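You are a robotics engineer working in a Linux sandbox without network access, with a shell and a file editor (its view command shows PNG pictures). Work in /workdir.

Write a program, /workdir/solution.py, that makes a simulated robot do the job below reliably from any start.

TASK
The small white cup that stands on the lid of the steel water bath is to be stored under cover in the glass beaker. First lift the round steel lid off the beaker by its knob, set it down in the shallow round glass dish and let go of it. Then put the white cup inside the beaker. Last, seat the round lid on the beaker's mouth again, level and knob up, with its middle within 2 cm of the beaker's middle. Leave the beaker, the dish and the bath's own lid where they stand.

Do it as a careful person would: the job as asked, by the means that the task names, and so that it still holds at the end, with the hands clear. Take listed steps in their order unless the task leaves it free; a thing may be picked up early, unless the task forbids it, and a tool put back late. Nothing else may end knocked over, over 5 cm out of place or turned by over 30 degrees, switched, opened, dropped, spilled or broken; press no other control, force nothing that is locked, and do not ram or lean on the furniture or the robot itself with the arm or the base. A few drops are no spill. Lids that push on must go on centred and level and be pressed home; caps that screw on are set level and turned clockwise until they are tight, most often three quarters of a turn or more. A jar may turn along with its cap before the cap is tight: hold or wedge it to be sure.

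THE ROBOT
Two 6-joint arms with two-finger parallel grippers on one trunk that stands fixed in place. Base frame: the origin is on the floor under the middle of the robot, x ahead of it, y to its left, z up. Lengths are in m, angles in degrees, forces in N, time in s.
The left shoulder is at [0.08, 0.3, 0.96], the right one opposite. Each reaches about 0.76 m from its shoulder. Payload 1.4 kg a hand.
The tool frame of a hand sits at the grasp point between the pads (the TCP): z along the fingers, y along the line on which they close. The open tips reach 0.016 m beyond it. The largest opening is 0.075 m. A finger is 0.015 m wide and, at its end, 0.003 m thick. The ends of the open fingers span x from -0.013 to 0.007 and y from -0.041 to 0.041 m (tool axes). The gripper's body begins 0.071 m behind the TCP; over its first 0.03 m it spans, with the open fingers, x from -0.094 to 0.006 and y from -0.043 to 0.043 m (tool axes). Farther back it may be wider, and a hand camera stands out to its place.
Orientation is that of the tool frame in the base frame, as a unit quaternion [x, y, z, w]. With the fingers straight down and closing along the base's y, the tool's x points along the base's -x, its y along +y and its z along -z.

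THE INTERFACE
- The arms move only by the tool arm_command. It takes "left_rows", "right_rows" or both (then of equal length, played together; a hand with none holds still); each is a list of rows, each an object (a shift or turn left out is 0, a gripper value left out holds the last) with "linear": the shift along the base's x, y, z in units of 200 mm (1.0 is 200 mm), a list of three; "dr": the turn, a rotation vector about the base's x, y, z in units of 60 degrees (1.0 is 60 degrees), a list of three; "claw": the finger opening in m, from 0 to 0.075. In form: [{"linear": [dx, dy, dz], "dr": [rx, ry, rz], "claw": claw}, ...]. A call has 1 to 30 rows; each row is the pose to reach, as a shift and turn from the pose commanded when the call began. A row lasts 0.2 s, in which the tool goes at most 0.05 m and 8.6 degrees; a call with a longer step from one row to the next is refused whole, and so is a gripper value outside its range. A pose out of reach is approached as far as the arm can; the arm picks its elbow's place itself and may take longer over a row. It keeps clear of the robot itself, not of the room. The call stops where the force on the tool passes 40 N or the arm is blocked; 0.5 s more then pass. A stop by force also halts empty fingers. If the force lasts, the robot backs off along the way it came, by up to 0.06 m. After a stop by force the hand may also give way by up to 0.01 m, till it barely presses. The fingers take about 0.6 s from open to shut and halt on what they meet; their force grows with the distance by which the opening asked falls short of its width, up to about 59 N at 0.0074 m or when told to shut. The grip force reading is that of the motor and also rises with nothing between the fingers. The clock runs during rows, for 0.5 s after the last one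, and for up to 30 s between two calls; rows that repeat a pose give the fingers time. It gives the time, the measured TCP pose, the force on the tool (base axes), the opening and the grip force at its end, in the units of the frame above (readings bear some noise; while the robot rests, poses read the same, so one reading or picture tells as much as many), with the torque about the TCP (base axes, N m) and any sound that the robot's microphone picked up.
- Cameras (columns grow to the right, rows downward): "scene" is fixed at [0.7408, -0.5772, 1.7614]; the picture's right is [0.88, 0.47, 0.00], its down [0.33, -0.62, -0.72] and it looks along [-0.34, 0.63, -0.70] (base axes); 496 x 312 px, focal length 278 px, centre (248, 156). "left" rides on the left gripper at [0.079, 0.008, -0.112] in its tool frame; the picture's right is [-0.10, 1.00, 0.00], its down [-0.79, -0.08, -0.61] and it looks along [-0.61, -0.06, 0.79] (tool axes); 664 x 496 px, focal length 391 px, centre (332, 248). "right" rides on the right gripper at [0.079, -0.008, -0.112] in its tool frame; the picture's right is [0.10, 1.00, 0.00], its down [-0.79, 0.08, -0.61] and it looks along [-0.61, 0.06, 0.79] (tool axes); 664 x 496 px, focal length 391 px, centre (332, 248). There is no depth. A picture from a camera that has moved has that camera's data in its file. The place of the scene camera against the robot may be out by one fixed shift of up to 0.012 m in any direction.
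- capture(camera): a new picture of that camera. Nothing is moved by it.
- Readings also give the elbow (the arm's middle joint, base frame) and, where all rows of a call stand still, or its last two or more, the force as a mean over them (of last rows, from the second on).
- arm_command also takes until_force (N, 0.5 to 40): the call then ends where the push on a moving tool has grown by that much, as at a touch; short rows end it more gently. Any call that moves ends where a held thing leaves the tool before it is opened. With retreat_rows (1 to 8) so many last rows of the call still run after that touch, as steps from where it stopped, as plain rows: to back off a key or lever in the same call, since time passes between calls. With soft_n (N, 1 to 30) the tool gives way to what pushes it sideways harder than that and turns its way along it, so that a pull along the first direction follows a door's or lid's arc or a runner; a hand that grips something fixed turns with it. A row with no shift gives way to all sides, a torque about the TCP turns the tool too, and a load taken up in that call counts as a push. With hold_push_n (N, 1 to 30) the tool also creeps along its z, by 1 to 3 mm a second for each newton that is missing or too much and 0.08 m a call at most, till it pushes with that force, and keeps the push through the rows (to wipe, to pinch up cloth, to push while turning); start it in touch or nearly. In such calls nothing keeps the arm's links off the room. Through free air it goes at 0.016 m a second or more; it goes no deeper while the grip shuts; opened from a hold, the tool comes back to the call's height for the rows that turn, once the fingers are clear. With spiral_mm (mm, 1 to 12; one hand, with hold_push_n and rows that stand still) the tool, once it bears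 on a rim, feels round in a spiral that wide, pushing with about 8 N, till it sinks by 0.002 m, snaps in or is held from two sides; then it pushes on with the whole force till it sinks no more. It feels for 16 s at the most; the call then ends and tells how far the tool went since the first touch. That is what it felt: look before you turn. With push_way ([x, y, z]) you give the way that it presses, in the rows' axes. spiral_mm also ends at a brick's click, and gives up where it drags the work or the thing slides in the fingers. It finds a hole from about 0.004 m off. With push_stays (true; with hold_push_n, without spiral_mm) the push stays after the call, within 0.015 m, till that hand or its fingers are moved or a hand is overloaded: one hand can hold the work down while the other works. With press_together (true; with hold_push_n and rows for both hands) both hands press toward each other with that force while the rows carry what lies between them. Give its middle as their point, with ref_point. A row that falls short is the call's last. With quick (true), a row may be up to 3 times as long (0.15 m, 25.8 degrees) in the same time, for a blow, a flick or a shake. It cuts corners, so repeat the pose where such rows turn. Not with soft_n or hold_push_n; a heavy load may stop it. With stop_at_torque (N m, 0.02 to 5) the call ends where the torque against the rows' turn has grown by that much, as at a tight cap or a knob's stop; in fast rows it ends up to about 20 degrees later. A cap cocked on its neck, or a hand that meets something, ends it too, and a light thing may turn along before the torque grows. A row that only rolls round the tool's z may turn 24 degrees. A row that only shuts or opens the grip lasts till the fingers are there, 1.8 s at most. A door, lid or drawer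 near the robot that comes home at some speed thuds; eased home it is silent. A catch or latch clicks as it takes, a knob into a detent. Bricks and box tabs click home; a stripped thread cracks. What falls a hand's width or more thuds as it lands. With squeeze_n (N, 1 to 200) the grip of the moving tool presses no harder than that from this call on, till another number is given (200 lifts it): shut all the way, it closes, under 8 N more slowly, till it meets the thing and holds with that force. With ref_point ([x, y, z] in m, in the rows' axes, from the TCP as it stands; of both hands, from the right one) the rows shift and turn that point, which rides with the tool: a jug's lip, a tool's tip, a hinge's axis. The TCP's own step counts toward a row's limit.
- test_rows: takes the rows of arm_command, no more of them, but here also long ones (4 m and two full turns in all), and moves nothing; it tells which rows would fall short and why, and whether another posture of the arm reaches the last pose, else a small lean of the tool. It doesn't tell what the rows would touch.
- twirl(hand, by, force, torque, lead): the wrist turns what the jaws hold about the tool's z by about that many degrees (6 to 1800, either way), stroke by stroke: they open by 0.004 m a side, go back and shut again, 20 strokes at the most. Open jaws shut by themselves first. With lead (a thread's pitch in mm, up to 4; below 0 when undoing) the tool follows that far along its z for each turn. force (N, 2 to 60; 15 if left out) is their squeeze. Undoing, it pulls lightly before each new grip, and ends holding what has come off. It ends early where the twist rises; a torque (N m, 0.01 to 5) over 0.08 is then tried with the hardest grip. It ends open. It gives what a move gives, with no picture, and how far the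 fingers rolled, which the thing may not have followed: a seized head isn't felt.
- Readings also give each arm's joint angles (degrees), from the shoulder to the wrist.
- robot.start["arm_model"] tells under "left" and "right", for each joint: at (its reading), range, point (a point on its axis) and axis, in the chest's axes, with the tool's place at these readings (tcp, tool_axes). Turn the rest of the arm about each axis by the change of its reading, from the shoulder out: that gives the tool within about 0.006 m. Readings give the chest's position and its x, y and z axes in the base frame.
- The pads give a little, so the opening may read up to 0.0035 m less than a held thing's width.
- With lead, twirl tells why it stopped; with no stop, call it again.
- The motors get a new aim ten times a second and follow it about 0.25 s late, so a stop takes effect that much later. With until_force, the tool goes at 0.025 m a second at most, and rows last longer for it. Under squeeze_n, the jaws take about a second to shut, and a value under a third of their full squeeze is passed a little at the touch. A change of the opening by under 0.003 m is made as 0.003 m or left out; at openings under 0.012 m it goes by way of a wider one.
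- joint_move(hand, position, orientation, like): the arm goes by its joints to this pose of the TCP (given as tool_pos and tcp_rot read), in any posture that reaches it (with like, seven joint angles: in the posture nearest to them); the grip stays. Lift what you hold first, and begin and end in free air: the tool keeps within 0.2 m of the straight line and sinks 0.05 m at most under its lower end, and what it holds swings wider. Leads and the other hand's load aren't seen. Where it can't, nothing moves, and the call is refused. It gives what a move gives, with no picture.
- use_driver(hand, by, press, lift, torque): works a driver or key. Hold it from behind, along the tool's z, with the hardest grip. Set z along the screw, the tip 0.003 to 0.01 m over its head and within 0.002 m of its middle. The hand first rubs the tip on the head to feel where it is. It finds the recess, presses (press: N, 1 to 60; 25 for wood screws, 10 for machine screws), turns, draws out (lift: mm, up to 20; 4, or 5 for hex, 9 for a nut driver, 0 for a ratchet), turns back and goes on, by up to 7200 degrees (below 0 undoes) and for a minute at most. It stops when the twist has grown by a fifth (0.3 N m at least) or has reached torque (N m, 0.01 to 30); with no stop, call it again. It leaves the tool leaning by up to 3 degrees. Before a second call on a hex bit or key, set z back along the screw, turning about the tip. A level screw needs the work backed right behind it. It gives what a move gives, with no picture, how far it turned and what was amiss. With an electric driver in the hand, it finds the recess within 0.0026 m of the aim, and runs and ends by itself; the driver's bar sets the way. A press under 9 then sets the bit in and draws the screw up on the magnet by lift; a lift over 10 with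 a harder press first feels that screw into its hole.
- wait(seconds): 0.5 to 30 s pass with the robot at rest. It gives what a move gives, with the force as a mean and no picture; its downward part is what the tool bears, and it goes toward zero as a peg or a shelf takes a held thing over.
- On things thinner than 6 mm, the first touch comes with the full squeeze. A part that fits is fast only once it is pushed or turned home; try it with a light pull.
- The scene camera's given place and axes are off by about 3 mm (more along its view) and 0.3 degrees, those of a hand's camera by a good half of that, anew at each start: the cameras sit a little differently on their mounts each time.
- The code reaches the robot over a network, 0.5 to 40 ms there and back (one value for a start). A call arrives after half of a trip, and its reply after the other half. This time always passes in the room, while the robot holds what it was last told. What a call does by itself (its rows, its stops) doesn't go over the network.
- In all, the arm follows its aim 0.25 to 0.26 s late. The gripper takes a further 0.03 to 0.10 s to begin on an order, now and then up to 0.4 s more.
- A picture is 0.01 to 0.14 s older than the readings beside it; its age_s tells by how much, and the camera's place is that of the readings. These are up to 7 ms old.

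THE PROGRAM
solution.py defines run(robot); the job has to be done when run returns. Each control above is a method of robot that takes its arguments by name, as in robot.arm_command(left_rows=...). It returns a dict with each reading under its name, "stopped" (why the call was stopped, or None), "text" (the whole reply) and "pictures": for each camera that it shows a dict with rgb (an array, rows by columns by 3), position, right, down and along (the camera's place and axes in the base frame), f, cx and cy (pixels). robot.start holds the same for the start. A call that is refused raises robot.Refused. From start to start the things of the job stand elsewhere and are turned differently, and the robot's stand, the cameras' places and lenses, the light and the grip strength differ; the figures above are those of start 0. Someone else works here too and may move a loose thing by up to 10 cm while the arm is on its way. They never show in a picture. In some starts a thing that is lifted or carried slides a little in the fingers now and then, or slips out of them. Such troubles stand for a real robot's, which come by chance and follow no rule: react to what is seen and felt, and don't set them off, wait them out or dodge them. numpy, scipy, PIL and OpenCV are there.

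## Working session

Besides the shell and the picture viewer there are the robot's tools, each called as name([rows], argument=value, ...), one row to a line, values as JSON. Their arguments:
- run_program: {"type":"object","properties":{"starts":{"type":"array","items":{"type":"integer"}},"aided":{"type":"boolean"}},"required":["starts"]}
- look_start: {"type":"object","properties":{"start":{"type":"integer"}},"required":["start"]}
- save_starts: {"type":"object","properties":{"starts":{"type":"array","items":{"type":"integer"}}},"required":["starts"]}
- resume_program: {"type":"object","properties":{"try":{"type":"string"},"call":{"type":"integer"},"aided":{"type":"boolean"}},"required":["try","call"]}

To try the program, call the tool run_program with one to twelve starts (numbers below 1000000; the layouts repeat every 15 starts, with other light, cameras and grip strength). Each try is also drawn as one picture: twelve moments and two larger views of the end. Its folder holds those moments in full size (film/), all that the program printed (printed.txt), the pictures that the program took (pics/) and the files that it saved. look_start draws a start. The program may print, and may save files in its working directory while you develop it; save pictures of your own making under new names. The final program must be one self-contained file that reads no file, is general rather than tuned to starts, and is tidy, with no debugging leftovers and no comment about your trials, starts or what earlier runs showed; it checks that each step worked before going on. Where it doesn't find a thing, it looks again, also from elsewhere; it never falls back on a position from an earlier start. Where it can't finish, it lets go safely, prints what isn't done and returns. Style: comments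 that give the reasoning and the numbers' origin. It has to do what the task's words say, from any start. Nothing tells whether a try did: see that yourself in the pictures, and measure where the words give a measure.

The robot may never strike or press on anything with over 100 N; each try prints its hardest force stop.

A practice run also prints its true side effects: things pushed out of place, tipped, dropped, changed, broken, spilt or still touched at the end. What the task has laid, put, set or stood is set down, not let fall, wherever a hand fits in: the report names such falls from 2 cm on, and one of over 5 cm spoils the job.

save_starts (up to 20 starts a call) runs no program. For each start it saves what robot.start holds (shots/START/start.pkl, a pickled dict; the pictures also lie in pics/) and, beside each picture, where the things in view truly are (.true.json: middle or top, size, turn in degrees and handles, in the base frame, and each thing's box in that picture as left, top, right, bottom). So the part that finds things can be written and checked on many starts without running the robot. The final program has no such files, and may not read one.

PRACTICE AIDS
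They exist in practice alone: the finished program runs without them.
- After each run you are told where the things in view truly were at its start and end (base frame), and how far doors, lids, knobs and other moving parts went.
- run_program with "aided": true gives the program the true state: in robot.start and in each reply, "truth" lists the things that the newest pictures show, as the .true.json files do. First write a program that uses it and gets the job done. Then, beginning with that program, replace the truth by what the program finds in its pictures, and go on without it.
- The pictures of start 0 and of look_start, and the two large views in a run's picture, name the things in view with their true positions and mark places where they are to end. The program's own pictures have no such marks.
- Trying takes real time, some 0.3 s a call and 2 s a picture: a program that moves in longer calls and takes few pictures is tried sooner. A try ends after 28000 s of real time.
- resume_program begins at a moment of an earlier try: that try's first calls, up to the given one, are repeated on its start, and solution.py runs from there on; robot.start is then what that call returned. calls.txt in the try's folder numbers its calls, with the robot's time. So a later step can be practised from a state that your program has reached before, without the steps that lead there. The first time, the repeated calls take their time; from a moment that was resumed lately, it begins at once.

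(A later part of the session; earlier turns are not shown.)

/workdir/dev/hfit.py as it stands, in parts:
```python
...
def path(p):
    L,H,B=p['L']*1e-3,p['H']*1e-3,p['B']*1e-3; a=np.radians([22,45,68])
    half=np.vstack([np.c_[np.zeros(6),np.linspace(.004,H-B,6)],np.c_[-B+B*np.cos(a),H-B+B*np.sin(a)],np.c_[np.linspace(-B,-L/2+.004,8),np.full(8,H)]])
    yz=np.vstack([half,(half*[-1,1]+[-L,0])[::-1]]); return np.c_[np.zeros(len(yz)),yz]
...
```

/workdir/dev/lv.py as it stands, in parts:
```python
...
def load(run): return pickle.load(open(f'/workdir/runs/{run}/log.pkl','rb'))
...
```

run_program(starts=[97,101,102,103,104,105,106,107,109,112], aided=true)

```text
start 97: the program ran to its end; ended at 209 s after 127 calls; force stops 0; side effects: sk sink drain1 plug was dropped, not set down; picture: runs/040_start97/film.png
truly, at the start (base frame, m): plug middle [0.513, -0.386, 1.008], turned 111.0 degrees; petri dish middle [0.467, -0.498, 0.907], turned -93.0 degrees; small white cup middle [0.619, 0.235, 1.198], turned -90.0 degrees; lab beaker middle [0.514, -0.388, 0.947], turned 111.0 degrees; air pump middle [0.483, 0.404, 0.949], turned -15.0 degrees; air pump knob middle [0.468, 0.403, 1.004], turned to 0.0 degrees (shut 0.0, open 270.0); outer rig lead middle [0.384, 0.597, 0.781]; inner rig lead middle [0.387, 0.622, 0.779]; beige pump hose middle [0.661, 0.537, 0.913]
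truly, at the end (base frame, m): plug middle [0.47, -0.493, 0.917], turned 81.0 degrees; petri dish middle [0.467, -0.498, 0.907], turned -93.0 degrees; small white cup middle [0.52, -0.394, 0.915], turned -96.0 degrees; lab beaker middle [0.516, -0.388, 0.947], turned 111.0 degrees; air pump knob middle [0.468, 0.403, 1.004], turned to 0.0 degrees (shut 0.0, open 270.0); air pump middle [0.483, 0.404, 0.949], turned -15.0 degrees; rotameter valve middle [0.61, 0.303, 1.288], turned to 0.0 degrees (shut 0.0, open 270.0); steel bath lid middle [0.615, 0.06, 1.207], turned -90.0 degrees
truly, parts that move: air pump knob turns from 0 (shut) to 270 (open) degrees: 0 at the start, 0 to 0 on the way, 0 at the end; rotameter valve turns from 0 (shut) to 270 (open) degrees: 0 at the start, 0 to 0 on the way, 0 at the end; lower boss thumb screw turns from 0 (shut) to 180 (open) degrees: -0 at the start, -0 to -0 on the way, -0 at the end; centre boss thumb screw turns from 0 (shut) to 180 (open) degrees: -0 at the start, -0 to -0 on the way, -0 at the end; upper boss wing screw turns from 0 (shut) to 180 (open) degrees: 0 at the start, 0 to 0 on the way, 0 at the end; lower boss wing screw turns from 0 (shut) to 180 (open) degrees: 0 at the start, 0 to 0 on the way, 0 at the end; upper boss thumb screw turns from 0 (shut) to 180 (open) degrees: -0 at the start, -0 to -0 on the way, -0 at the end; centre boss wing screw turns from 0 (shut) to 180 (open) degrees: 0 at the start, 0 to 0 on the way, 0 at the end
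Trouble: the lid has slipped out of the fingers.
Trouble: out of the right arm's reach.
Trouble: out of the right arm's reach.
Trouble: out of the right arm's reach.
Trouble: out of the right arm's reach.
Not done: seat the lid on the beaker.

start 101: the program ran to its end; ended at 173 s after 124 calls; force stops 0; side effects: none; picture: runs/040_start101/film.png
truly, at the start (base frame, m): plug middle [0.419, -0.167, 1.008], turned 99.0 degrees; petri dish middle [0.433, -0.401, 0.907], turned 38.0 degrees; small white cup middle [0.569, 0.285, 1.198], turned -90.0 degrees; lab beaker middle [0.419, -0.169, 0.947], turned 99.0 degrees; air pump knob middle [0.418, 0.453, 1.004], turned to 0.0 degrees (shut 0.0, open 270.0); air pump middle [0.433, 0.454, 0.949], turned -15.0 degrees; steel bath lid middle [0.565, 0.11, 1.207], turned -90.0 degrees; rotameter valve middle [0.56, 0.353, 1.288], turned to 0.0 degrees (shut 0.0, open 270.0); lower boss thumb screw middle [0.652, 0.438, 1.114], turned to -0.0 degrees (shut 0.0, open 180.0); lower boss wing screw middle [0.673, 0.435, 1.151], turned to 0.0 degrees (shut 0.0, open 180.0); centre boss thumb screw middle [0.652, 0.438, 1.226], turned to -0.0 degrees (shut 0.0, open 180.0); beige supply hose middle [0.7, 0.437, 1.125]; outer rig lead middle [0.334, 0.647, 0.781]; beige pump hose middle [0.611, 0.587, 0.913]
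truly, at the end (base frame, m): plug middle [0.42, -0.168, 1.008], turned 104.0 degrees; petri dish middle [0.433, -0.405, 0.907], turned 38.0 degrees; small white cup middle [0.426, -0.179, 0.915], turned -78.0 degrees; lab beaker middle [0.421, -0.17, 0.947], turned 100.0 degrees; air pump middle [0.433, 0.454, 0.949], turned -15.0 degrees; rotameter valve middle [0.56, 0.353, 1.288], turned to 0.0 degrees (shut 0.0, open 270.0); steel bath lid middle [0.565, 0.11, 1.207], turned -90.0 degrees; lower boss thumb screw middle [0.652, 0.438, 1.114], turned to -0.0 degrees (shut 0.0, open 180.0); centre boss thumb screw middle [0.652, 0.438, 1.226], turned to -0.0 degrees (shut 0.0, open 180.0); lower boss wing screw middle [0.673, 0.435, 1.151], turned to 0.0 degrees (shut 0.0, open 180.0)
truly, parts that move: air pump knob turns from 0 (shut) to 270 (open) degrees: 0 at the start, 0 to 0 on the way, 0 at the end; rotameter valve turns from 0 (shut) to 270 (open) degrees: 0 at the start, 0 to 0 on the way, 0 at the end; lower boss thumb screw turns from 0 (shut) to 180 (open) degrees: -0 at the start, -0 to -0 on the way, -0 at the end; lower boss wing screw turns from 0 (shut) to 180 (open) degrees: 0 at the start, 0 to 0 on the way, 0 at the end; centre boss thumb screw turns from 0 (shut) to 180 (open) degrees: -0 at the start, -0 to -0 on the way, -0 at the end; upper boss thumb screw turns from 0 (shut) to 180 (open) degrees: -0 at the start, -0 to -0 on the way, -0 at the end; upper boss wing screw turns from 0 (shut) to 180 (open) degrees: 0 at the start, 0 to 0 on the way, 0 at the end; centre boss wing screw turns from 0 (shut) to 180 (open) degrees: 0 at the start, 0 to 0 on the way, 0 at the end
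Done: the cup is under cover.

start 102: the program ran to its end; ended at 162 s after 126 calls; force stops 0; side effects: none; picture: runs/040_start102/film.png
truly, at the start (base frame, m): plug middle [0.525, -0.3, 1.008], turned 124.0 degrees; petri dish middle [0.429, -0.439, 0.907], turned 119.0 degrees; small white cup middle [0.569, 0.285, 1.198], turned -90.0 degrees; lab beaker middle [0.526, -0.301, 0.947], turned 124.0 degrees; air pump middle [0.433, 0.454, 0.949], turned -15.0 degrees; steel bath lid middle [0.565, 0.11, 1.207], turned -90.0 degrees; rotameter valve middle [0.56, 0.353, 1.288], turned to 0.0 degrees (shut 0.0, open 270.0)
truly, at the end (base frame, m): plug middle [0.525, -0.301, 1.008], turned 124.0 degrees; petri dish middle [0.429, -0.44, 0.907], turned 119.0 degrees; small white cup middle [0.534, -0.307, 0.915], turned -86.0 degrees; lab beaker middle [0.527, -0.302, 0.947], turned 124.0 degrees; rotameter valve middle [0.56, 0.353, 1.288], turned to 0.0 degrees (shut 0.0, open 270.0); steel bath lid middle [0.565, 0.11, 1.207], turned -90.0 degrees; centre boss thumb screw middle [0.652, 0.438, 1.226], turned to -0.0 degrees (shut 0.0, open 180.0); lower boss wing screw middle [0.673, 0.435, 1.151], turned to 0.0 degrees (shut 0.0, open 180.0)
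truly, parts that move: rotameter valve turns from 0 (shut) to 270 (open) degrees: 0 at the start, 0 to 0 on the way, 0 at the end; centre boss thumb screw turns from 0 (shut) to 180 (open) degrees: -0 at the start, -0 to -0 on the way, -0 at the end; air pump knob turns from 0 (shut) to 270 (open) degrees: 0 at the start, 0 to 0 on the way, 0 at the end; centre boss wing screw turns from 0 (shut) to 180 (open) degrees: 0 at the start, 0 to 0 on the way, 0 at the end; upper boss thumb screw turns from 0 (shut) to 180 (open) degrees: -0 at the start, -0 to -0 on the way, -0 at the end; upper boss wing screw turns from 0 (shut) to 180 (open) degrees: 0 at the start, 0 to 0 on the way, 0 at the end; lower boss wing screw turns from 0 (shut) to 180 (open) degrees: 0 at the start, 0 to 0 on the way, 0 at the end; warming bath switch turns from -10 (shut) to 10 (open) degrees: 10 at the start, 10 to 10 on the way, 10 at the end
Done: the cup is under cover.

start 103: the program ran to its end; ended at 161 s after 118 calls; force stops 0; side effects: none; picture: runs/040_start103/film.png
truly, at the start (base frame, m): plug middle [0.461, -0.084, 1.008], turned 43.0 degrees; petri dish middle [0.493, -0.346, 0.907], turned 80.0 degrees; small white cup middle [0.569, 0.435, 1.198], turned -90.0 degrees; lab beaker middle [0.46, -0.085, 0.947], turned 43.0 degrees; steel bath lid middle [0.565, 0.26, 1.207], turned -90.0 degrees; air pump middle [0.433, 0.604, 0.949], turned -15.0 degrees; rotameter valve middle [0.56, 0.503, 1.288], turned to 0.0 degrees (shut 0.0, open 270.0)
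truly, at the end (base frame, m): plug middle [0.459, -0.082, 1.008], turned 48.0 degrees; petri dish middle [0.493, -0.344, 0.907], turned 80.0 degrees; small white cup middle [0.468, -0.085, 0.915], turned -86.0 degrees; lab beaker middle [0.461, -0.084, 0.947], turned 42.0 degrees; steel bath lid middle [0.565, 0.26, 1.207], turned -90.0 degrees; rotameter valve middle [0.56, 0.503, 1.288], turned to 0.0 degrees (shut 0.0, open 270.0)
truly, parts that move: rotameter valve turns from 0 (shut) to 270 (open) degrees: 0 at the start, 0 to 0 on the way, 0 at the end; warming bath switch turns from -10 (shut) to 10 (open) degrees: 10 at the start, 10 to 10 on the way, 10 at the end; warming bath temperature knob turns from 0 (shut) to 270 (open) degrees: 98 at the start, 98 to 98 on the way, 98 at the end; centre boss thumb screw turns from 0 (shut) to 180 (open) degrees: -0 at the start, -0 to -0 on the way, -0 at the end; upper boss thumb screw turns from 0 (shut) to 180 (open) degrees: -0 at the start, -0 to -0 on the way, -0 at the end; lower boss wing screw turns from 0 (shut) to 180 (open) degrees: 0 at the start, 0 to 0 on the way, 0 at the end; lower boss thumb screw turns from 0 (shut) to 180 (open) degrees: -0 at the start, -0 to -0 on the way, -0 at the end; centre boss wing screw turns from 0 (shut) to 180 (open) degrees: 0 at the start, 0 to 0 on the way, 0 at the end
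Done: the cup is under cover.

start 104: the program ran to its end; ended at 201 s after 143 calls; force stops 0; side effects: none; picture: runs/040_start104/film.png
truly, at the start (base frame, m): plug middle [0.387, -0.158, 1.008], turned 116.0 degrees; petri dish middle [0.472, -0.335, 0.907], turned 102.0 degrees; small white cup middle [0.569, 0.385, 1.198], turned -90.0 degrees; lab beaker middle [0.388, -0.16, 0.947], turned 116.0 degrees; steel bath lid middle [0.565, 0.21, 1.207], turned -90.0 degrees; air pump middle [0.433, 0.554, 0.949], turned -15.0 degrees; rotameter valve middle [0.56, 0.453, 1.288], turned to 0.0 degrees (shut 0.0, open 270.0)
truly, at the end (base frame, m): plug middle [0.39, -0.158, 1.008], turned 120.0 degrees; petri dish middle [0.471, -0.338, 0.907], turned 102.0 degrees; small white cup middle [0.394, -0.162, 0.915], turned -73.0 degrees; lab beaker middle [0.39, -0.159, 0.947], turned 116.0 degrees; steel bath lid middle [0.565, 0.21, 1.207], turned -90.0 degrees; rotameter valve middle [0.56, 0.453, 1.288], turned to 0.0 degrees (shut 0.0, open 270.0); air pump middle [0.433, 0.554, 0.949], turned -15.0 degrees; lower boss thumb screw middle [0.652, 0.538, 1.114], turned to -0.0 degrees (shut 0.0, open 180.0)
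truly, parts that move: rotameter valve turns from 0 (shut) to 270 (open) degrees: 0 at the start, 0 to 0 on the way, 0 at the end; lower boss thumb screw turns from 0 (shut) to 180 (open) degrees: -0 at the start, -0 to -0 on the way, -0 at the end; air pump knob turns from 0 (shut) to 270 (open) degrees: 0 at the start, 0 to 0 on the way, 0 at the end; centre boss thumb screw turns from 0 (shut) to 180 (open) degrees: -0 at the start, -0 to -0 on the way, -0 at the end; warming bath switch turns from -10 (shut) to 10 (open) degrees: 10 at the start, 10 to 10 on the way, 10 at the end; lower boss wing screw turns from 0 (shut) to 180 (open) degrees: 0 at the start, 0 to 0 on the way, 0 at the end; warming bath temperature knob turns from 0 (shut) to 270 (open) degrees: 98 at the start, 98 to 98 on the way, 98 at the end; centre boss wing screw turns from 0 (shut) to 180 (open) degrees: 0 at the start, 0 to 0 on the way, 0 at the end
Trouble: the lid has slipped out of the fingers.
Done: the cup is under cover.

start 105: the program ran to its end; ended at 206 s after 127 calls; force stops 0; side effects: none; picture: runs/040_start105/film.png
truly, at the start (base frame, m): plug middle [0.593, -0.172, 1.008], turned -115.0 degrees; petri dish middle [0.447, -0.264, 0.907], turned 127.0 degrees; small white cup middle [0.619, 0.335, 1.198], turned -90.0 degrees; lab beaker middle [0.594, -0.17, 0.947], turned -115.0 degrees; air pump middle [0.483, 0.504, 0.949], turned -15.0 degrees; outer rig lead middle [0.384, 0.697, 0.781]
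truly, at the end (base frame, m): plug middle [0.449, -0.264, 0.917], turned -120.0 degrees; petri dish middle [0.448, -0.264, 0.907], turned 127.0 degrees; lab beaker middle [0.594, -0.17, 0.947], turned -116.0 degrees; air pump middle [0.483, 0.504, 0.949], turned -15.0 degrees; steel bath lid middle [0.615, 0.16, 1.207], turned -90.0 degrees; rotameter valve middle [0.61, 0.403, 1.288], turned to 0.0 degrees (shut 0.0, open 270.0)
truly, parts that move: rotameter valve turns from 0 (shut) to 270 (open) degrees: 0 at the start, 0 to 0 on the way, 0 at the end; air pump knob turns from 0 (shut) to 270 (open) degrees: 0 at the start, 0 to 0 on the way, 0 at the end; upper boss thumb screw turns from 0 (shut) to 180 (open) degrees: -0 at the start, -0 to -0 on the way, -0 at the end; centre boss thumb screw turns from 0 (shut) to 180 (open) degrees: -0 at the start, -0 to -0 on the way, -0 at the end; lower boss thumb screw turns from 0 (shut) to 180 (open) degrees: -0 at the start, -0 to -0 on the way, -0 at the end; lower boss wing screw turns from 0 (shut) to 180 (open) degrees: 0 at the start, 0 to 0 on the way, 0 at the end; upper boss wing screw turns from 0 (shut) to 180 (open) degrees: 0 at the start, 0 to 0 on the way, 0 at the end; centre boss wing screw turns from 0 (shut) to 180 (open) degrees: 0 at the start, 0 to 0 on the way, 0 at the end
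Trouble: the cup has slipped out of the fingers.
Trouble: no hand fits in to the cup.
Trouble: no hand fits in to the cup.
Trouble: no hand fits in to the cup.
Trouble: no hand fits in to the cup.
Trouble: no hand fits in to the cup.
Trouble: no hand fits in to the cup.
Trouble: no hand fits in to the cup.
Trouble: no hand fits in to the cup.
Trouble: no hand fits in to the cup.
Trouble: no hand fits in to the cup.
Trouble: no hand fits in to the cup.
Not done: put the cup in the beaker; seat the lid on the beaker.

start 106: the program ran to its end; ended at 178 s after 132 calls; force stops 0; side effects: none; picture: runs/040_start106/film.png
truly, at the start (base frame, m): plug middle [0.464, -0.189, 1.008], turned -140.0 degrees; petri dish middle [0.474, -0.405, 0.907], turned 120.0 degrees; small white cup middle [0.619, 0.335, 1.198], turned -90.0 degrees; lab beaker middle [0.465, -0.188, 0.947], turned -139.0 degrees; air pump middle [0.483, 0.504, 0.949], turned -15.0 degrees
truly, at the end (base frame, m): plug middle [0.464, -0.191, 1.008], turned -139.0 degrees; petri dish middle [0.474, -0.407, 0.907], turned 120.0 degrees; small white cup middle [0.473, -0.192, 0.915], turned -82.0 degrees; lab beaker middle [0.467, -0.189, 0.947], turned -140.0 degrees; steel bath lid middle [0.615, 0.16, 1.207], turned -90.0 degrees; rotameter valve middle [0.61, 0.403, 1.288], turned to 0.0 degrees (shut 0.0, open 270.0)
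truly, parts that move: rotameter valve turns from 0 (shut) to 270 (open) degrees: 0 at the start, 0 to 0 on the way, 0 at the end; air pump knob turns from 0 (shut) to 270 (open) degrees: 0 at the start, 0 to 0 on the way, 0 at the end; centre boss thumb screw turns from 0 (shut) to 180 (open) degrees: -0 at the start, -0 to -0 on the way, -0 at the end; upper boss thumb screw turns from 0 (shut) to 180 (open) degrees: -0 at the start, -0 to -0 on the way, -0 at the end; lower boss thumb screw turns from 0 (shut) to 180 (open) degrees: -0 at the start, -0 to -0 on the way, -0 at the end; lower boss wing screw turns from 0 (shut) to 180 (open) degrees: 0 at the start, 0 to 0 on the way, 0 at the end; upper boss wing screw turns from 0 (shut) to 180 (open) degrees: 0 at the start, 0 to 0 on the way, 0 at the end; centre boss wing screw turns from 0 (shut) to 180 (open) degrees: 0 at the start, 0 to 0 on the way, 0 at the end
Trouble: the cup has been moved.
Done: the cup is under cover.

start 107: the program ran to its end; ended at 234 s after 162 calls; force stops 0; side effects: none; picture: runs/040_start107/film.png
truly, at the start (base frame, m): plug middle [0.514, -0.16, 1.008], turned -122.0 degrees; petri dish middle [0.534, -0.368, 0.907], turned 72.0 degrees; lab beaker middle [0.515, -0.158, 0.947], turned -122.0 degrees; air pump middle [0.483, 0.504, 0.949], turned -15.0 degrees; outer rig lead middle [0.384, 0.697, 0.781]
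truly, at the end (base frame, m): plug middle [0.515, -0.159, 1.008], turned -144.0 degrees; petri dish middle [0.534, -0.368, 0.907], turned 72.0 degrees; small white cup middle [0.524, -0.16, 0.915], turned -71.0 degrees; lab beaker middle [0.516, -0.159, 0.947], turned -123.0 degrees; steel bath lid middle [0.615, 0.16, 1.207], turned -90.0 degrees; rotameter valve middle [0.61, 0.403, 1.288], turned to 0.0 degrees (shut 0.0, open 270.0)
truly, parts that move: rotameter valve turns from 0 (shut) to 270 (open) degrees: 0 at the start, 0 to 0 on the way, 0 at the end; air pump knob turns from 0 (shut) to 270 (open) degrees: 0 at the start, 0 to 0 on the way, 0 at the end; upper boss thumb screw turns from 0 (shut) to 180 (open) degrees: -0 at the start, -0 to -0 on the way, -0 at the end; centre boss thumb screw turns from 0 (shut) to 180 (open) degrees: -0 at the start, -0 to -0 on the way, -0 at the end; upper boss wing screw turns from 0 (shut) to 180 (open) degrees: 0 at the start, 0 to 0 on the way, 0 at the end; lower boss wing screw turns from 0 (shut) to 180 (open) degrees: 0 at the start, 0 to 0 on the way, 0 at the end; centre boss wing screw turns from 0 (shut) to 180 (open) degrees: 0 at the start, 0 to 0 on the way, 0 at the end; warming bath switch turns from -10 (shut) to 10 (open) degrees: 10 at the start, 10 to 10 on the way, 10 at the end
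Trouble: the lid has slipped out of the fingers.
Trouble: the lid is not where it was.
Done: the cup is under cover.

start 109: the program ran to its end; ended at 213 s after 150 calls; force stops 0; side effects: none; picture: runs/040_start109/film.png
truly, at the start (base frame, m): plug middle [0.516, -0.089, 1.008], turned 9.0 degrees; petri dish middle [0.373, -0.208, 0.907], turned -36.0 degrees; small white cup middle [0.569, 0.385, 1.198], turned -90.0 degrees; lab beaker middle [0.514, -0.089, 0.947], turned 9.0 degrees; steel bath lid middle [0.565, 0.21, 1.207], turned -90.0 degrees; air pump middle [0.433, 0.554, 0.949], turned -15.0 degrees; rotameter valve middle [0.56, 0.453, 1.288], turned to 0.0 degrees (shut 0.0, open 270.0)
truly, at the end (base frame, m): plug middle [0.514, -0.091, 1.008], turned 13.0 degrees; petri dish middle [0.373, -0.207, 0.907], turned -36.0 degrees; small white cup middle [0.53, -0.089, 0.915], turned -83.0 degrees; lab beaker middle [0.514, -0.09, 0.947], turned 9.0 degrees; steel bath lid middle [0.565, 0.21, 1.207], turned -90.0 degrees; rotameter valve middle [0.56, 0.453, 1.288], turned to 0.0 degrees (shut 0.0, open 270.0); air pump middle [0.433, 0.554, 0.949], turned -15.0 degrees
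truly, parts that move: rotameter valve turns from 0 (shut) to 270 (open) degrees: 0 at the start, 0 to 0 on the way, 0 at the end; air pump knob turns from 0 (shut) to 270 (open) degrees: 0 at the start, 0 to 0 on the way, 0 at the end; warming bath switch turns from -10 (shut) to 10 (open) degrees: 10 at the start, 10 to 10 on the way, 10 at the end; warming bath temperature knob turns from 0 (shut) to 270 (open) degrees: 98 at the start, 98 to 98 on the way, 98 at the end; centre boss thumb screw turns from 0 (shut) to 180 (open) degrees: -0 at the start, -0 to -0 on the way, -0 at the end; lower boss wing screw turns from 0 (shut) to 180 (open) degrees: 0 at the start, 0 to 0 on the way, 0 at the end; lower boss thumb screw turns from 0 (shut) to 180 (open) degrees: -0 at the start, -0 to -0 on the way, -0 at the end; centre boss wing screw turns from 0 (shut) to 180 (open) degrees: 0 at the start, 0 to 0 on the way, 0 at the end
Trouble: the lid has slipped out of the fingers.
Done: the cup is under cover.

start 112: the program ran to its end; ended at 165 s after 120 calls; force stops 0; side effects: none; picture: runs/040_start112/film.png
truly, at the start (base frame, m): plug middle [0.513, -0.386, 1.008], turned 111.0 degrees; petri dish middle [0.467, -0.498, 0.907], turned -93.0 degrees; small white cup middle [0.619, 0.235, 1.198], turned -90.0 degrees; lab beaker middle [0.514, -0.388, 0.947], turned 111.0 degrees; air pump middle [0.483, 0.404, 0.949], turned -15.0 degrees; outer rig lead middle [0.384, 0.597, 0.781]; inner rig lead middle [0.387, 0.622, 0.779]
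truly, at the end (base frame, m): plug middle [0.515, -0.388, 1.008], turned 111.0 degrees; petri dish middle [0.467, -0.498, 0.907], turned -93.0 degrees; small white cup middle [0.521, -0.393, 0.915], turned -94.0 degrees; lab beaker middle [0.516, -0.388, 0.947], turned 112.0 degrees; rotameter valve middle [0.61, 0.303, 1.288], turned to 0.0 degrees (shut 0.0, open 270.0); steel bath lid middle [0.615, 0.06, 1.207], turned -90.0 degrees
truly, parts that move: rotameter valve turns from 0 (shut) to 270 (open) degrees: 0 at the start, 0 to 0 on the way, 0 at the end; air pump knob turns from 0 (shut) to 270 (open) degrees: 0 at the start, 0 to 0 on the way, 0 at the end; lower boss thumb screw turns from 0 (shut) to 180 (open) degrees: -0 at the start, -0 to -0 on the way, -0 at the end; centre boss thumb screw turns from 0 (shut) to 180 (open) degrees: -0 at the start, -0 to -0 on the way, -0 at the end; upper boss thumb screw turns from 0 (shut) to 180 (open) degrees: -0 at the start, -0 to -0 on the way, -0 at the end; upper boss wing screw turns from 0 (shut) to 180 (open) degrees: 0 at the start, 0 to 0 on the way, 0 at the end; lower boss wing screw turns from 0 (shut) to 180 (open) degrees: 0 at the start, 0 to 0 on the way, 0 at the end; centre boss wing screw turns from 0 (shut) to 180 (open) degrees: 0 at the start, 0 to 0 on the way, 0 at the end
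Done: the cup is under cover.
```

```bash
cd /workdir && cat > dev/lidslip.py <<'EOF'
import pickle,glob,os,sys,numpy as np
for d in sorted(glob.glob('runs/0[234]*')):
    f=d+'/log.pkl'
    if not os.path.exists(f): continue
    L=pickle.load(open(f,'rb'))
    calls=[e for e in L if e[0]=='call']
    n=0
    for i,e in enumerate(calls):
        r=e[3].get('right_rows')
        if r and e[3].get('squeeze_n')==25:
            n+=1; seq=[]; bad=False
            for c in calls[i+1:i+12]:
                if c[2]!='arm_command': continue
                rr=c[3].get('right_rows')
                if not rr or 'claw' in rr[0]: break
                st=c[4].get('stopped') or ''
                seq.append('%.1f/%.0f z%.0f(%d)%s'%(c[4]['right_width']*1e3,c[4]['right_gripper_force'],c[4]['right_tool_pos'][2]*1e3,len(rr),'!'+st[11:17] if st else ''))
                if st or c[4]['right_width']<.015: bad=True; break
            if bad: print(os.path.basename(d),n,'#%d t%.0f'%(e[1],e[4]['clock']),'%.1f/%.0f z%.0f'%(e[4]['right_width']*1e3,e[4]['right_gripper_force'],e[4]['right_tool_pos'][2]*1e3),*seq)
EOF
python dev/lidslip.py; python dev/lv.py 040_start97 140 215 | cut -c1-150 | head -40; python dev/lv.py 040_start105 60 210 -q | cut -c1-150 | head; python dev/lv.py 040_start105 90 210 | grep -v "CUP_FRO 0.[01]" | cut -c1-170 | head -30
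```

```text
035_start76 2 #112 t148 19.4/22 z925 19.4/22 z947(4) 0.0/0 z1044(4)!row 4 
039_start99 2 #127 t178 19.4/25 z936 0.0/40 z963(4)!row 4 
040_start104 2 #103 t143 19.4/22 z930 19.4/22 z955(4) 0.0/0 z1051(4)!row 4 
040_start107 2 #113 t151 19.8/23 z936 19.8/22 z958(4) 0.0/0 z1054(4)!row 4 
040_start109 2 #110 t149 19.2/21 z935 19.2/21 z956(4) 0.0/4 z1054(4)!row 4 
040_start97 2 #107 t149 19.4/21 z936 19.4/21 z958(4) 0.0/46 z1055(4)!row 4 
140s #100 right claw 0.05 -> 0.0504 0.0
143s #103 track LID 0.35 err [1.6,-5.0,0.3] chg [0.2,2.1,0.4]
146s #106 track LID 0.35 err [0.6,-5.9,0.1] chg [-1.1,-0.9,-0.1]
149s #107 right claw 0.0 -> 0.0194 21.1
152s #109 STOP stopped in row 4 (right hand): the held thing left the tool; the commanded pose is now the measured one
152s #109 TROUBLE the lid has slipped out of the fingers report_loss<send<move
157s #112 search COVERED 0.25 err [130.7,1025.5,95.4]
157s #112 search LID 0.37 err [103.7,995.1,92.1]
160s #114 search COVERED 0.14 err [-74.3,26.4,90.7]
160s #114 search LID 0.20 err [-74.9,26.7,91.3]
162s #116 search COVERED 0.16 err [-74.9,34.2,86.4]
162s #116 search LID 0.26 err [-75.4,34.4,86.8]
165s #118 search COVERED 0.07 err [-59.0,154.7,90.5]
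165s #118 search LID 0.14 err [-63.4,648.8,94.6]
169s #121 search COVERED 0.06 err [-36.1,355.5,86.3]
169s #121 search LID 0.09 err [-63.4,349.7,93.2]
173s #124 search COVERED 0.09 err [-100.1,65.4,93.0]
173s #124 search LID 0.18 err [-93.7,59.2,86.5]
176s #126 search COVERED 0.07 err [-104.1,26.2,84.9]
176s #126 search LID 0.19 err [-103.0,25.9,83.9]
176s #126 search LID 0.30 err [215.1,1147.2,-3.6]
176s #126 search LID 0.31 err [196.1,1118.3,7.4]
176s #126 search LID 0.33 err [170.8,1132.7,6.2]
176s #126 search LID 0.48 err [178.4,1123.1,4.4]
176s #126 search LID 0.41 err [202.8,1118.9,2.6]
176s #126 search LID 0.29 err [204.0,1121.9,4.8]
176s #126 search LID 0.23 err [180.3,1122.5,5.3]
176s #126 search LID 0.17 err [124.2,1062.6,5.3]
176s #126 search LID 0.20 err [204.8,1148.7,5.3]
176s #126 search LID 0.31 err [173.1,1163.1,3.4]
176s #126 TROUBLE out of the right arm's reach reachable<take_lid<move_lid
176s #126 TROUBLE out of the right arm's reach reachable<take_lid<move_lid
176s #126 TROUBLE out of the right arm's reach reachable<take_lid<move_lid
176s #126 TROUBLE out of the right arm's reach reachable<take_lid<move_lid
69s #45 plan [1,-3,0] [-24, 84, 4] 0.037 start [6,-3,11] way [-46,20,80] stroke None room 9
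102s #69 choose right [10, 31, 0] pinch_stance
131s #90 STOP stopped in row 6 (right hand): the held thing left the tool; the commanded pose is now the measured one
131s #90 ['heard: thud, thud, thud, thud']
131s #90 TROUBLE the cup has slipped out of the fingers report_loss<send<move
   axis [0.86, -0.5, 0.14] tilt 180    axis [0.96, -0.26, 0.14] tilt 180    axis [0.96, -0.26, 0.14] tilt 180    axis [0.86, -0.5, 0.14] tilt 180    a
171s #125 choose left None shift_cup
171s #125 TROUBLE no hand fits in to the cup shift_cup<stow_cup<attempt
171s #125 choose right None shift_cup
171s #125 choose left None shift_cup
100s #68 left claw 0.05 -> 0.0505 0.1
102s #69 choose right [10, 31, 0] pinch_stance
104s #70 right claw 0.019 -> 0.0198 0.2
116s #78 track CUP_FRO 0.57 err [7.5,1.2,-1.5] chg [6.5,-1.8,-1.5]
119s #81 track CUP_FRO 0.47 err [6.7,2.2,-1.8] chg [-0.8,1.0,-0.3]
126s #87 right claw 0.003 -> 0.0056 58.7
131s #90 STOP stopped in row 6 (right hand): the held thing left the tool; the commanded pose is now the measured one
131s #90 ['heard: thud, thud, thud, thud']
131s #90 TROUBLE the cup has slipped out of the fingers report_loss<send<move
   axis [0.86, -0.5, 0.14] tilt 180 171s #125 search CUP_BAS 0.22 err [589.2,205.8,901.3]
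   axis [0.96, -0.26, 0.14] tilt 180 171s #125 search CUP_BAS 0.23 err [588.8,242.5,902.1]
   axis [0.96, -0.26, 0.14] tilt 180 171s #125 search CUP_BAS 0.16 err [609.3,259.2,900.7]
   axis [0.86, -0.5, 0.14] tilt 180 171s #125 search CUP_BAS 0.24 err [608.9,212.9,901.6]
   axis [0.0, 0.99, 0.14] tilt 180 171s #125 search CUP_BAS 0.21 err [226.0,642.2,901.6]
   axis [-0.26, 0.96, 0.14] tilt 180 171s #125 search CUP_BAS 0.14 err [484.7,271.6,902.5]
   axis [-0.0, -0.99, 0.14] tilt 180 171s #125 search CUP_BAS 0.15 err [222.3,-200.5,902.8]
   axis [0.96, -0.26, 0.14] tilt 180 171s #125 search CUP_BAS 0.20 err [452.4,996.1,902.0]
   axis [0.86, -0.5, 0.14] tilt 180 171s #125 search CUP_BAS 0.17 err [324.5,465.8,902.2]
   axis [-0.26, -0.96, 0.14] tilt 180 171s #125 search CUP_BAS 0.24 err [279.6,117.1,903.7]
   axis [0.99, 0.0, 0.14] tilt 180 171s #125 search CUP_BAS 0.24 err [505.7,800.2,901.9]
   axis [-0.0, -0.99, 0.14] tilt 180 171s #125 search CUP_BAS 0.19 err [377.7,736.6,899.4]
   axis [0.99, 0.0, 0.14] tilt 180 171s #125 search CUP_BAS 0.22 err [407.5,991.4,902.3]
   axis [0.86, -0.5, 0.14] tilt 180 171s #125 search CUP_BAS 0.23 err [427.7,316.3,902.4]
171s #125 choose right None shift_cup
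171s #125 choose left None shift_cup
171s #125 TROUBLE no hand fits in to the cup shift_cup<stow_cup<attempt
171s #125 choose right None shift_cup
171s #125 choose left None shift_cup
171s #125 TROUBLE no hand fits in to the cup shift_cup<stow_cup<attempt
171s #125 choose right None shift_cup
```

```bash
cd /workdir && cat > dev/lidw.py <<'EOF'
import pickle,glob,os,sys,numpy as np
from collections import Counter
C=Counter(); slid=[]
for d in sorted(glob.glob('runs/0[234]*')):
    f=d+'/log.pkl'
    if not os.path.exists(f): continue
    L=pickle.load(open(f,'rb'))
    calls=[e for e in L if e[0]=='call']; n=0
    for i,e in enumerate(calls):
        r=e[3].get('right_rows')
        if r and e[3].get('squeeze_n')==25:
            n+=1; bad=False
            for c in calls[i+1:i+12]:
                if c[2]!='arm_command': continue
                rr=c[3].get('right_rows')
                if not rr or 'claw' in rr[0]: break
                if c[4].get('stopped') or c[4]['right_width']<.015: bad=True; break
            C[(min(n,3),round(e[4]['right_width']*1e3,1),bad)]+=1
for k in sorted(C): print(k,C[k],end='; ')
EOF
python dev/lidw.py; echo; python dev/lv.py 040_start105 120 134 -m | cut -c1-150; ls runs/040_start105/film; python - <<'EOF'
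import pickle
L=pickle.load(open('/workdir/runs/040_start104/log.pkl','rb'))
for e in L:
    if e[0]=='call' and 103<=e[1]<=105: print(e[1],e[4]['text'][:900].replace('\n',' | ') if e[1]==105 else [ (k,e[4][k]) for k in ('clock','right_tool_pos','right_wrist_force')])
EOF
```

```text
(1, 19.1, False) 2; (1, 19.2, False) 3; (1, 19.3, False) 1; (1, 19.4, False) 8; (1, 19.5, False) 8; (1, 19.6, False) 8; (1, 19.7, False) 4; (1, 19.8, False) 12; (1, 19.9, False) 14; (1, 20.0, False) 8; (1, 20.1, False) 1; (2, 19.1, False) 2; (2, 19.2, False) 1; (2, 19.2, True) 1; (2, 19.3, False) 1; (2, 19.4, False) 5; (2, 19.4, True) 4; (2, 19.5, False) 9; (2, 19.6, False) 8; (2, 19.7, False) 3; (2, 19.8, False) 15; (2, 19.8, True) 1; (2, 19.9, False) 8; (2, 20.0, False) 3; (3, 0.0, False) 4; (3, 19.1, False) 3; (3, 19.2, False) 2; (3, 19.4, False) 3; (3, 19.5, False) 5; (3, 19.6, False) 2; (3, 19.7, False) 2; (3, 19.8, False) 6; (3, 19.9, False) 5; (3, 20.1, False) 1; (3, 20.2, False) 1; 
120s #82 r to [410.6,-10.7,932.8] err [1.3,1.0,2.9] p31 w19.8 stow_cup
121s #83 r to [410.6,-10.7,929.8] err [2.3,1.0,0.2] p31 w19.8 pinch_cup
122s #84 r to [410.6,-10.7,929.8] err [-0.1,-0.7,-1.5] p31 w19.8 pinch_cup
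123s #85 r to [410.6,-10.7,929.8] err [-1.3,-0.4,-0.8] p31 w19.8 pinch_cup
124s #86 r to [410.6,-10.7,929.8] err [0.6,0.0,-0.6] p31 w19.8 pinch_cup
126s #87 right claw 0.003 -> 0.0056 58.7
127s #88 r to [411.2,-10.6,949.2] err [-0.5,-1.1,-3.2] p31 w5.9 pinch_cup
128s #89 r to [410.5,-11.7,1053.9] err [-0.3,-0.1,-1.8] p31 w5.9 lower_cup
131s #90 STOP stopped in row 6 (right hand): the held thing left the tool; the commanded pose is now the measured one
131s #90 ['heard: thud, thud, thud, thud']
131s #90 TROUBLE the cup has slipped out of the fingers report_loss<send<move
131s #90 r to [411.2,-163.2,1053.9] err [-1.2,1.0,-0.5] p31 w4.0 lower_cup
132s #91 r to [341.9,-162.2,1055.0] err [1.1,-0.4,1.8] p40 w4.0 bench_shots
134s #92 r to [341.9,-197.3,1180.0] err [0.6,0.9,-0.5] p40 w4.0 bench_shots
134s #93 search CUP_FRO 0.03 err [333.2,234.6,900.5]
00_0s.png
01_12s.png
02_42s.png
03_53s.png
04_65s.png
05_82s.png
06_92s.png
07_111s.png
08_124s.png
09_138s.png
10_165s.png
11_206s.png
103 [('clock', 143.3), ('right_tool_pos', [0.4711, -0.3328, 0.9304]), ('right_wrist_force', [-1.7, 0.9, 0.3])]
104 [('clock', 144.6), ('right_tool_pos', [0.4699, -0.3335, 0.9547]), ('right_wrist_force', [0.1, 0.7, -2.6])]
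105 clock: 146.8 | left_tool_pos: [0.2688, 0.3052, 1.1667] | left_tcp_rot: [0.0, 0.907, -0.004, 0.42] | left_wrist_force: [0.2, 0.6, 0.1] | left_moment: [-0.01, 0.04, -0.01] | left_width: 0.0502 | left_gripper_force: 0.0 | left_joint angles: [-3.5, -33.7, 0.0, 93.2, 70.8, 86.9, -2.1] | left_elbow: [-0.066, 0.2921, 1.1799] | right_tool_pos: [0.4676, -0.333, 1.0513] | right_tcp_rot: [0.031, 0.961, -0.013, 0.275] | right_wrist_force: [-0.3, 0.2, -0.1] | right_moment: [-0.01, -0.04, 0.01] | right_width: 0.0 | right_gripper_force: 0.1 | right_joint angles: [-4.5, 11.8, 0.0, 78.2, 58.0, 90.0, -0.9] | right_elbow: [0.134, -0.306, 1.2179] | right joints allow a turn about the tool's z of: [120.0, -120.0] | chest position: [0.0, 0.0, 0.96] | chest axes: [[1.0, 0.0, 0.0], [0.0, 1.0, 0.0], [0.0, 0.0, 1.0]] | heard: thud | stopped in row 4 (right hand): the held thing left the tool; the commanded pose is now the measured one
```

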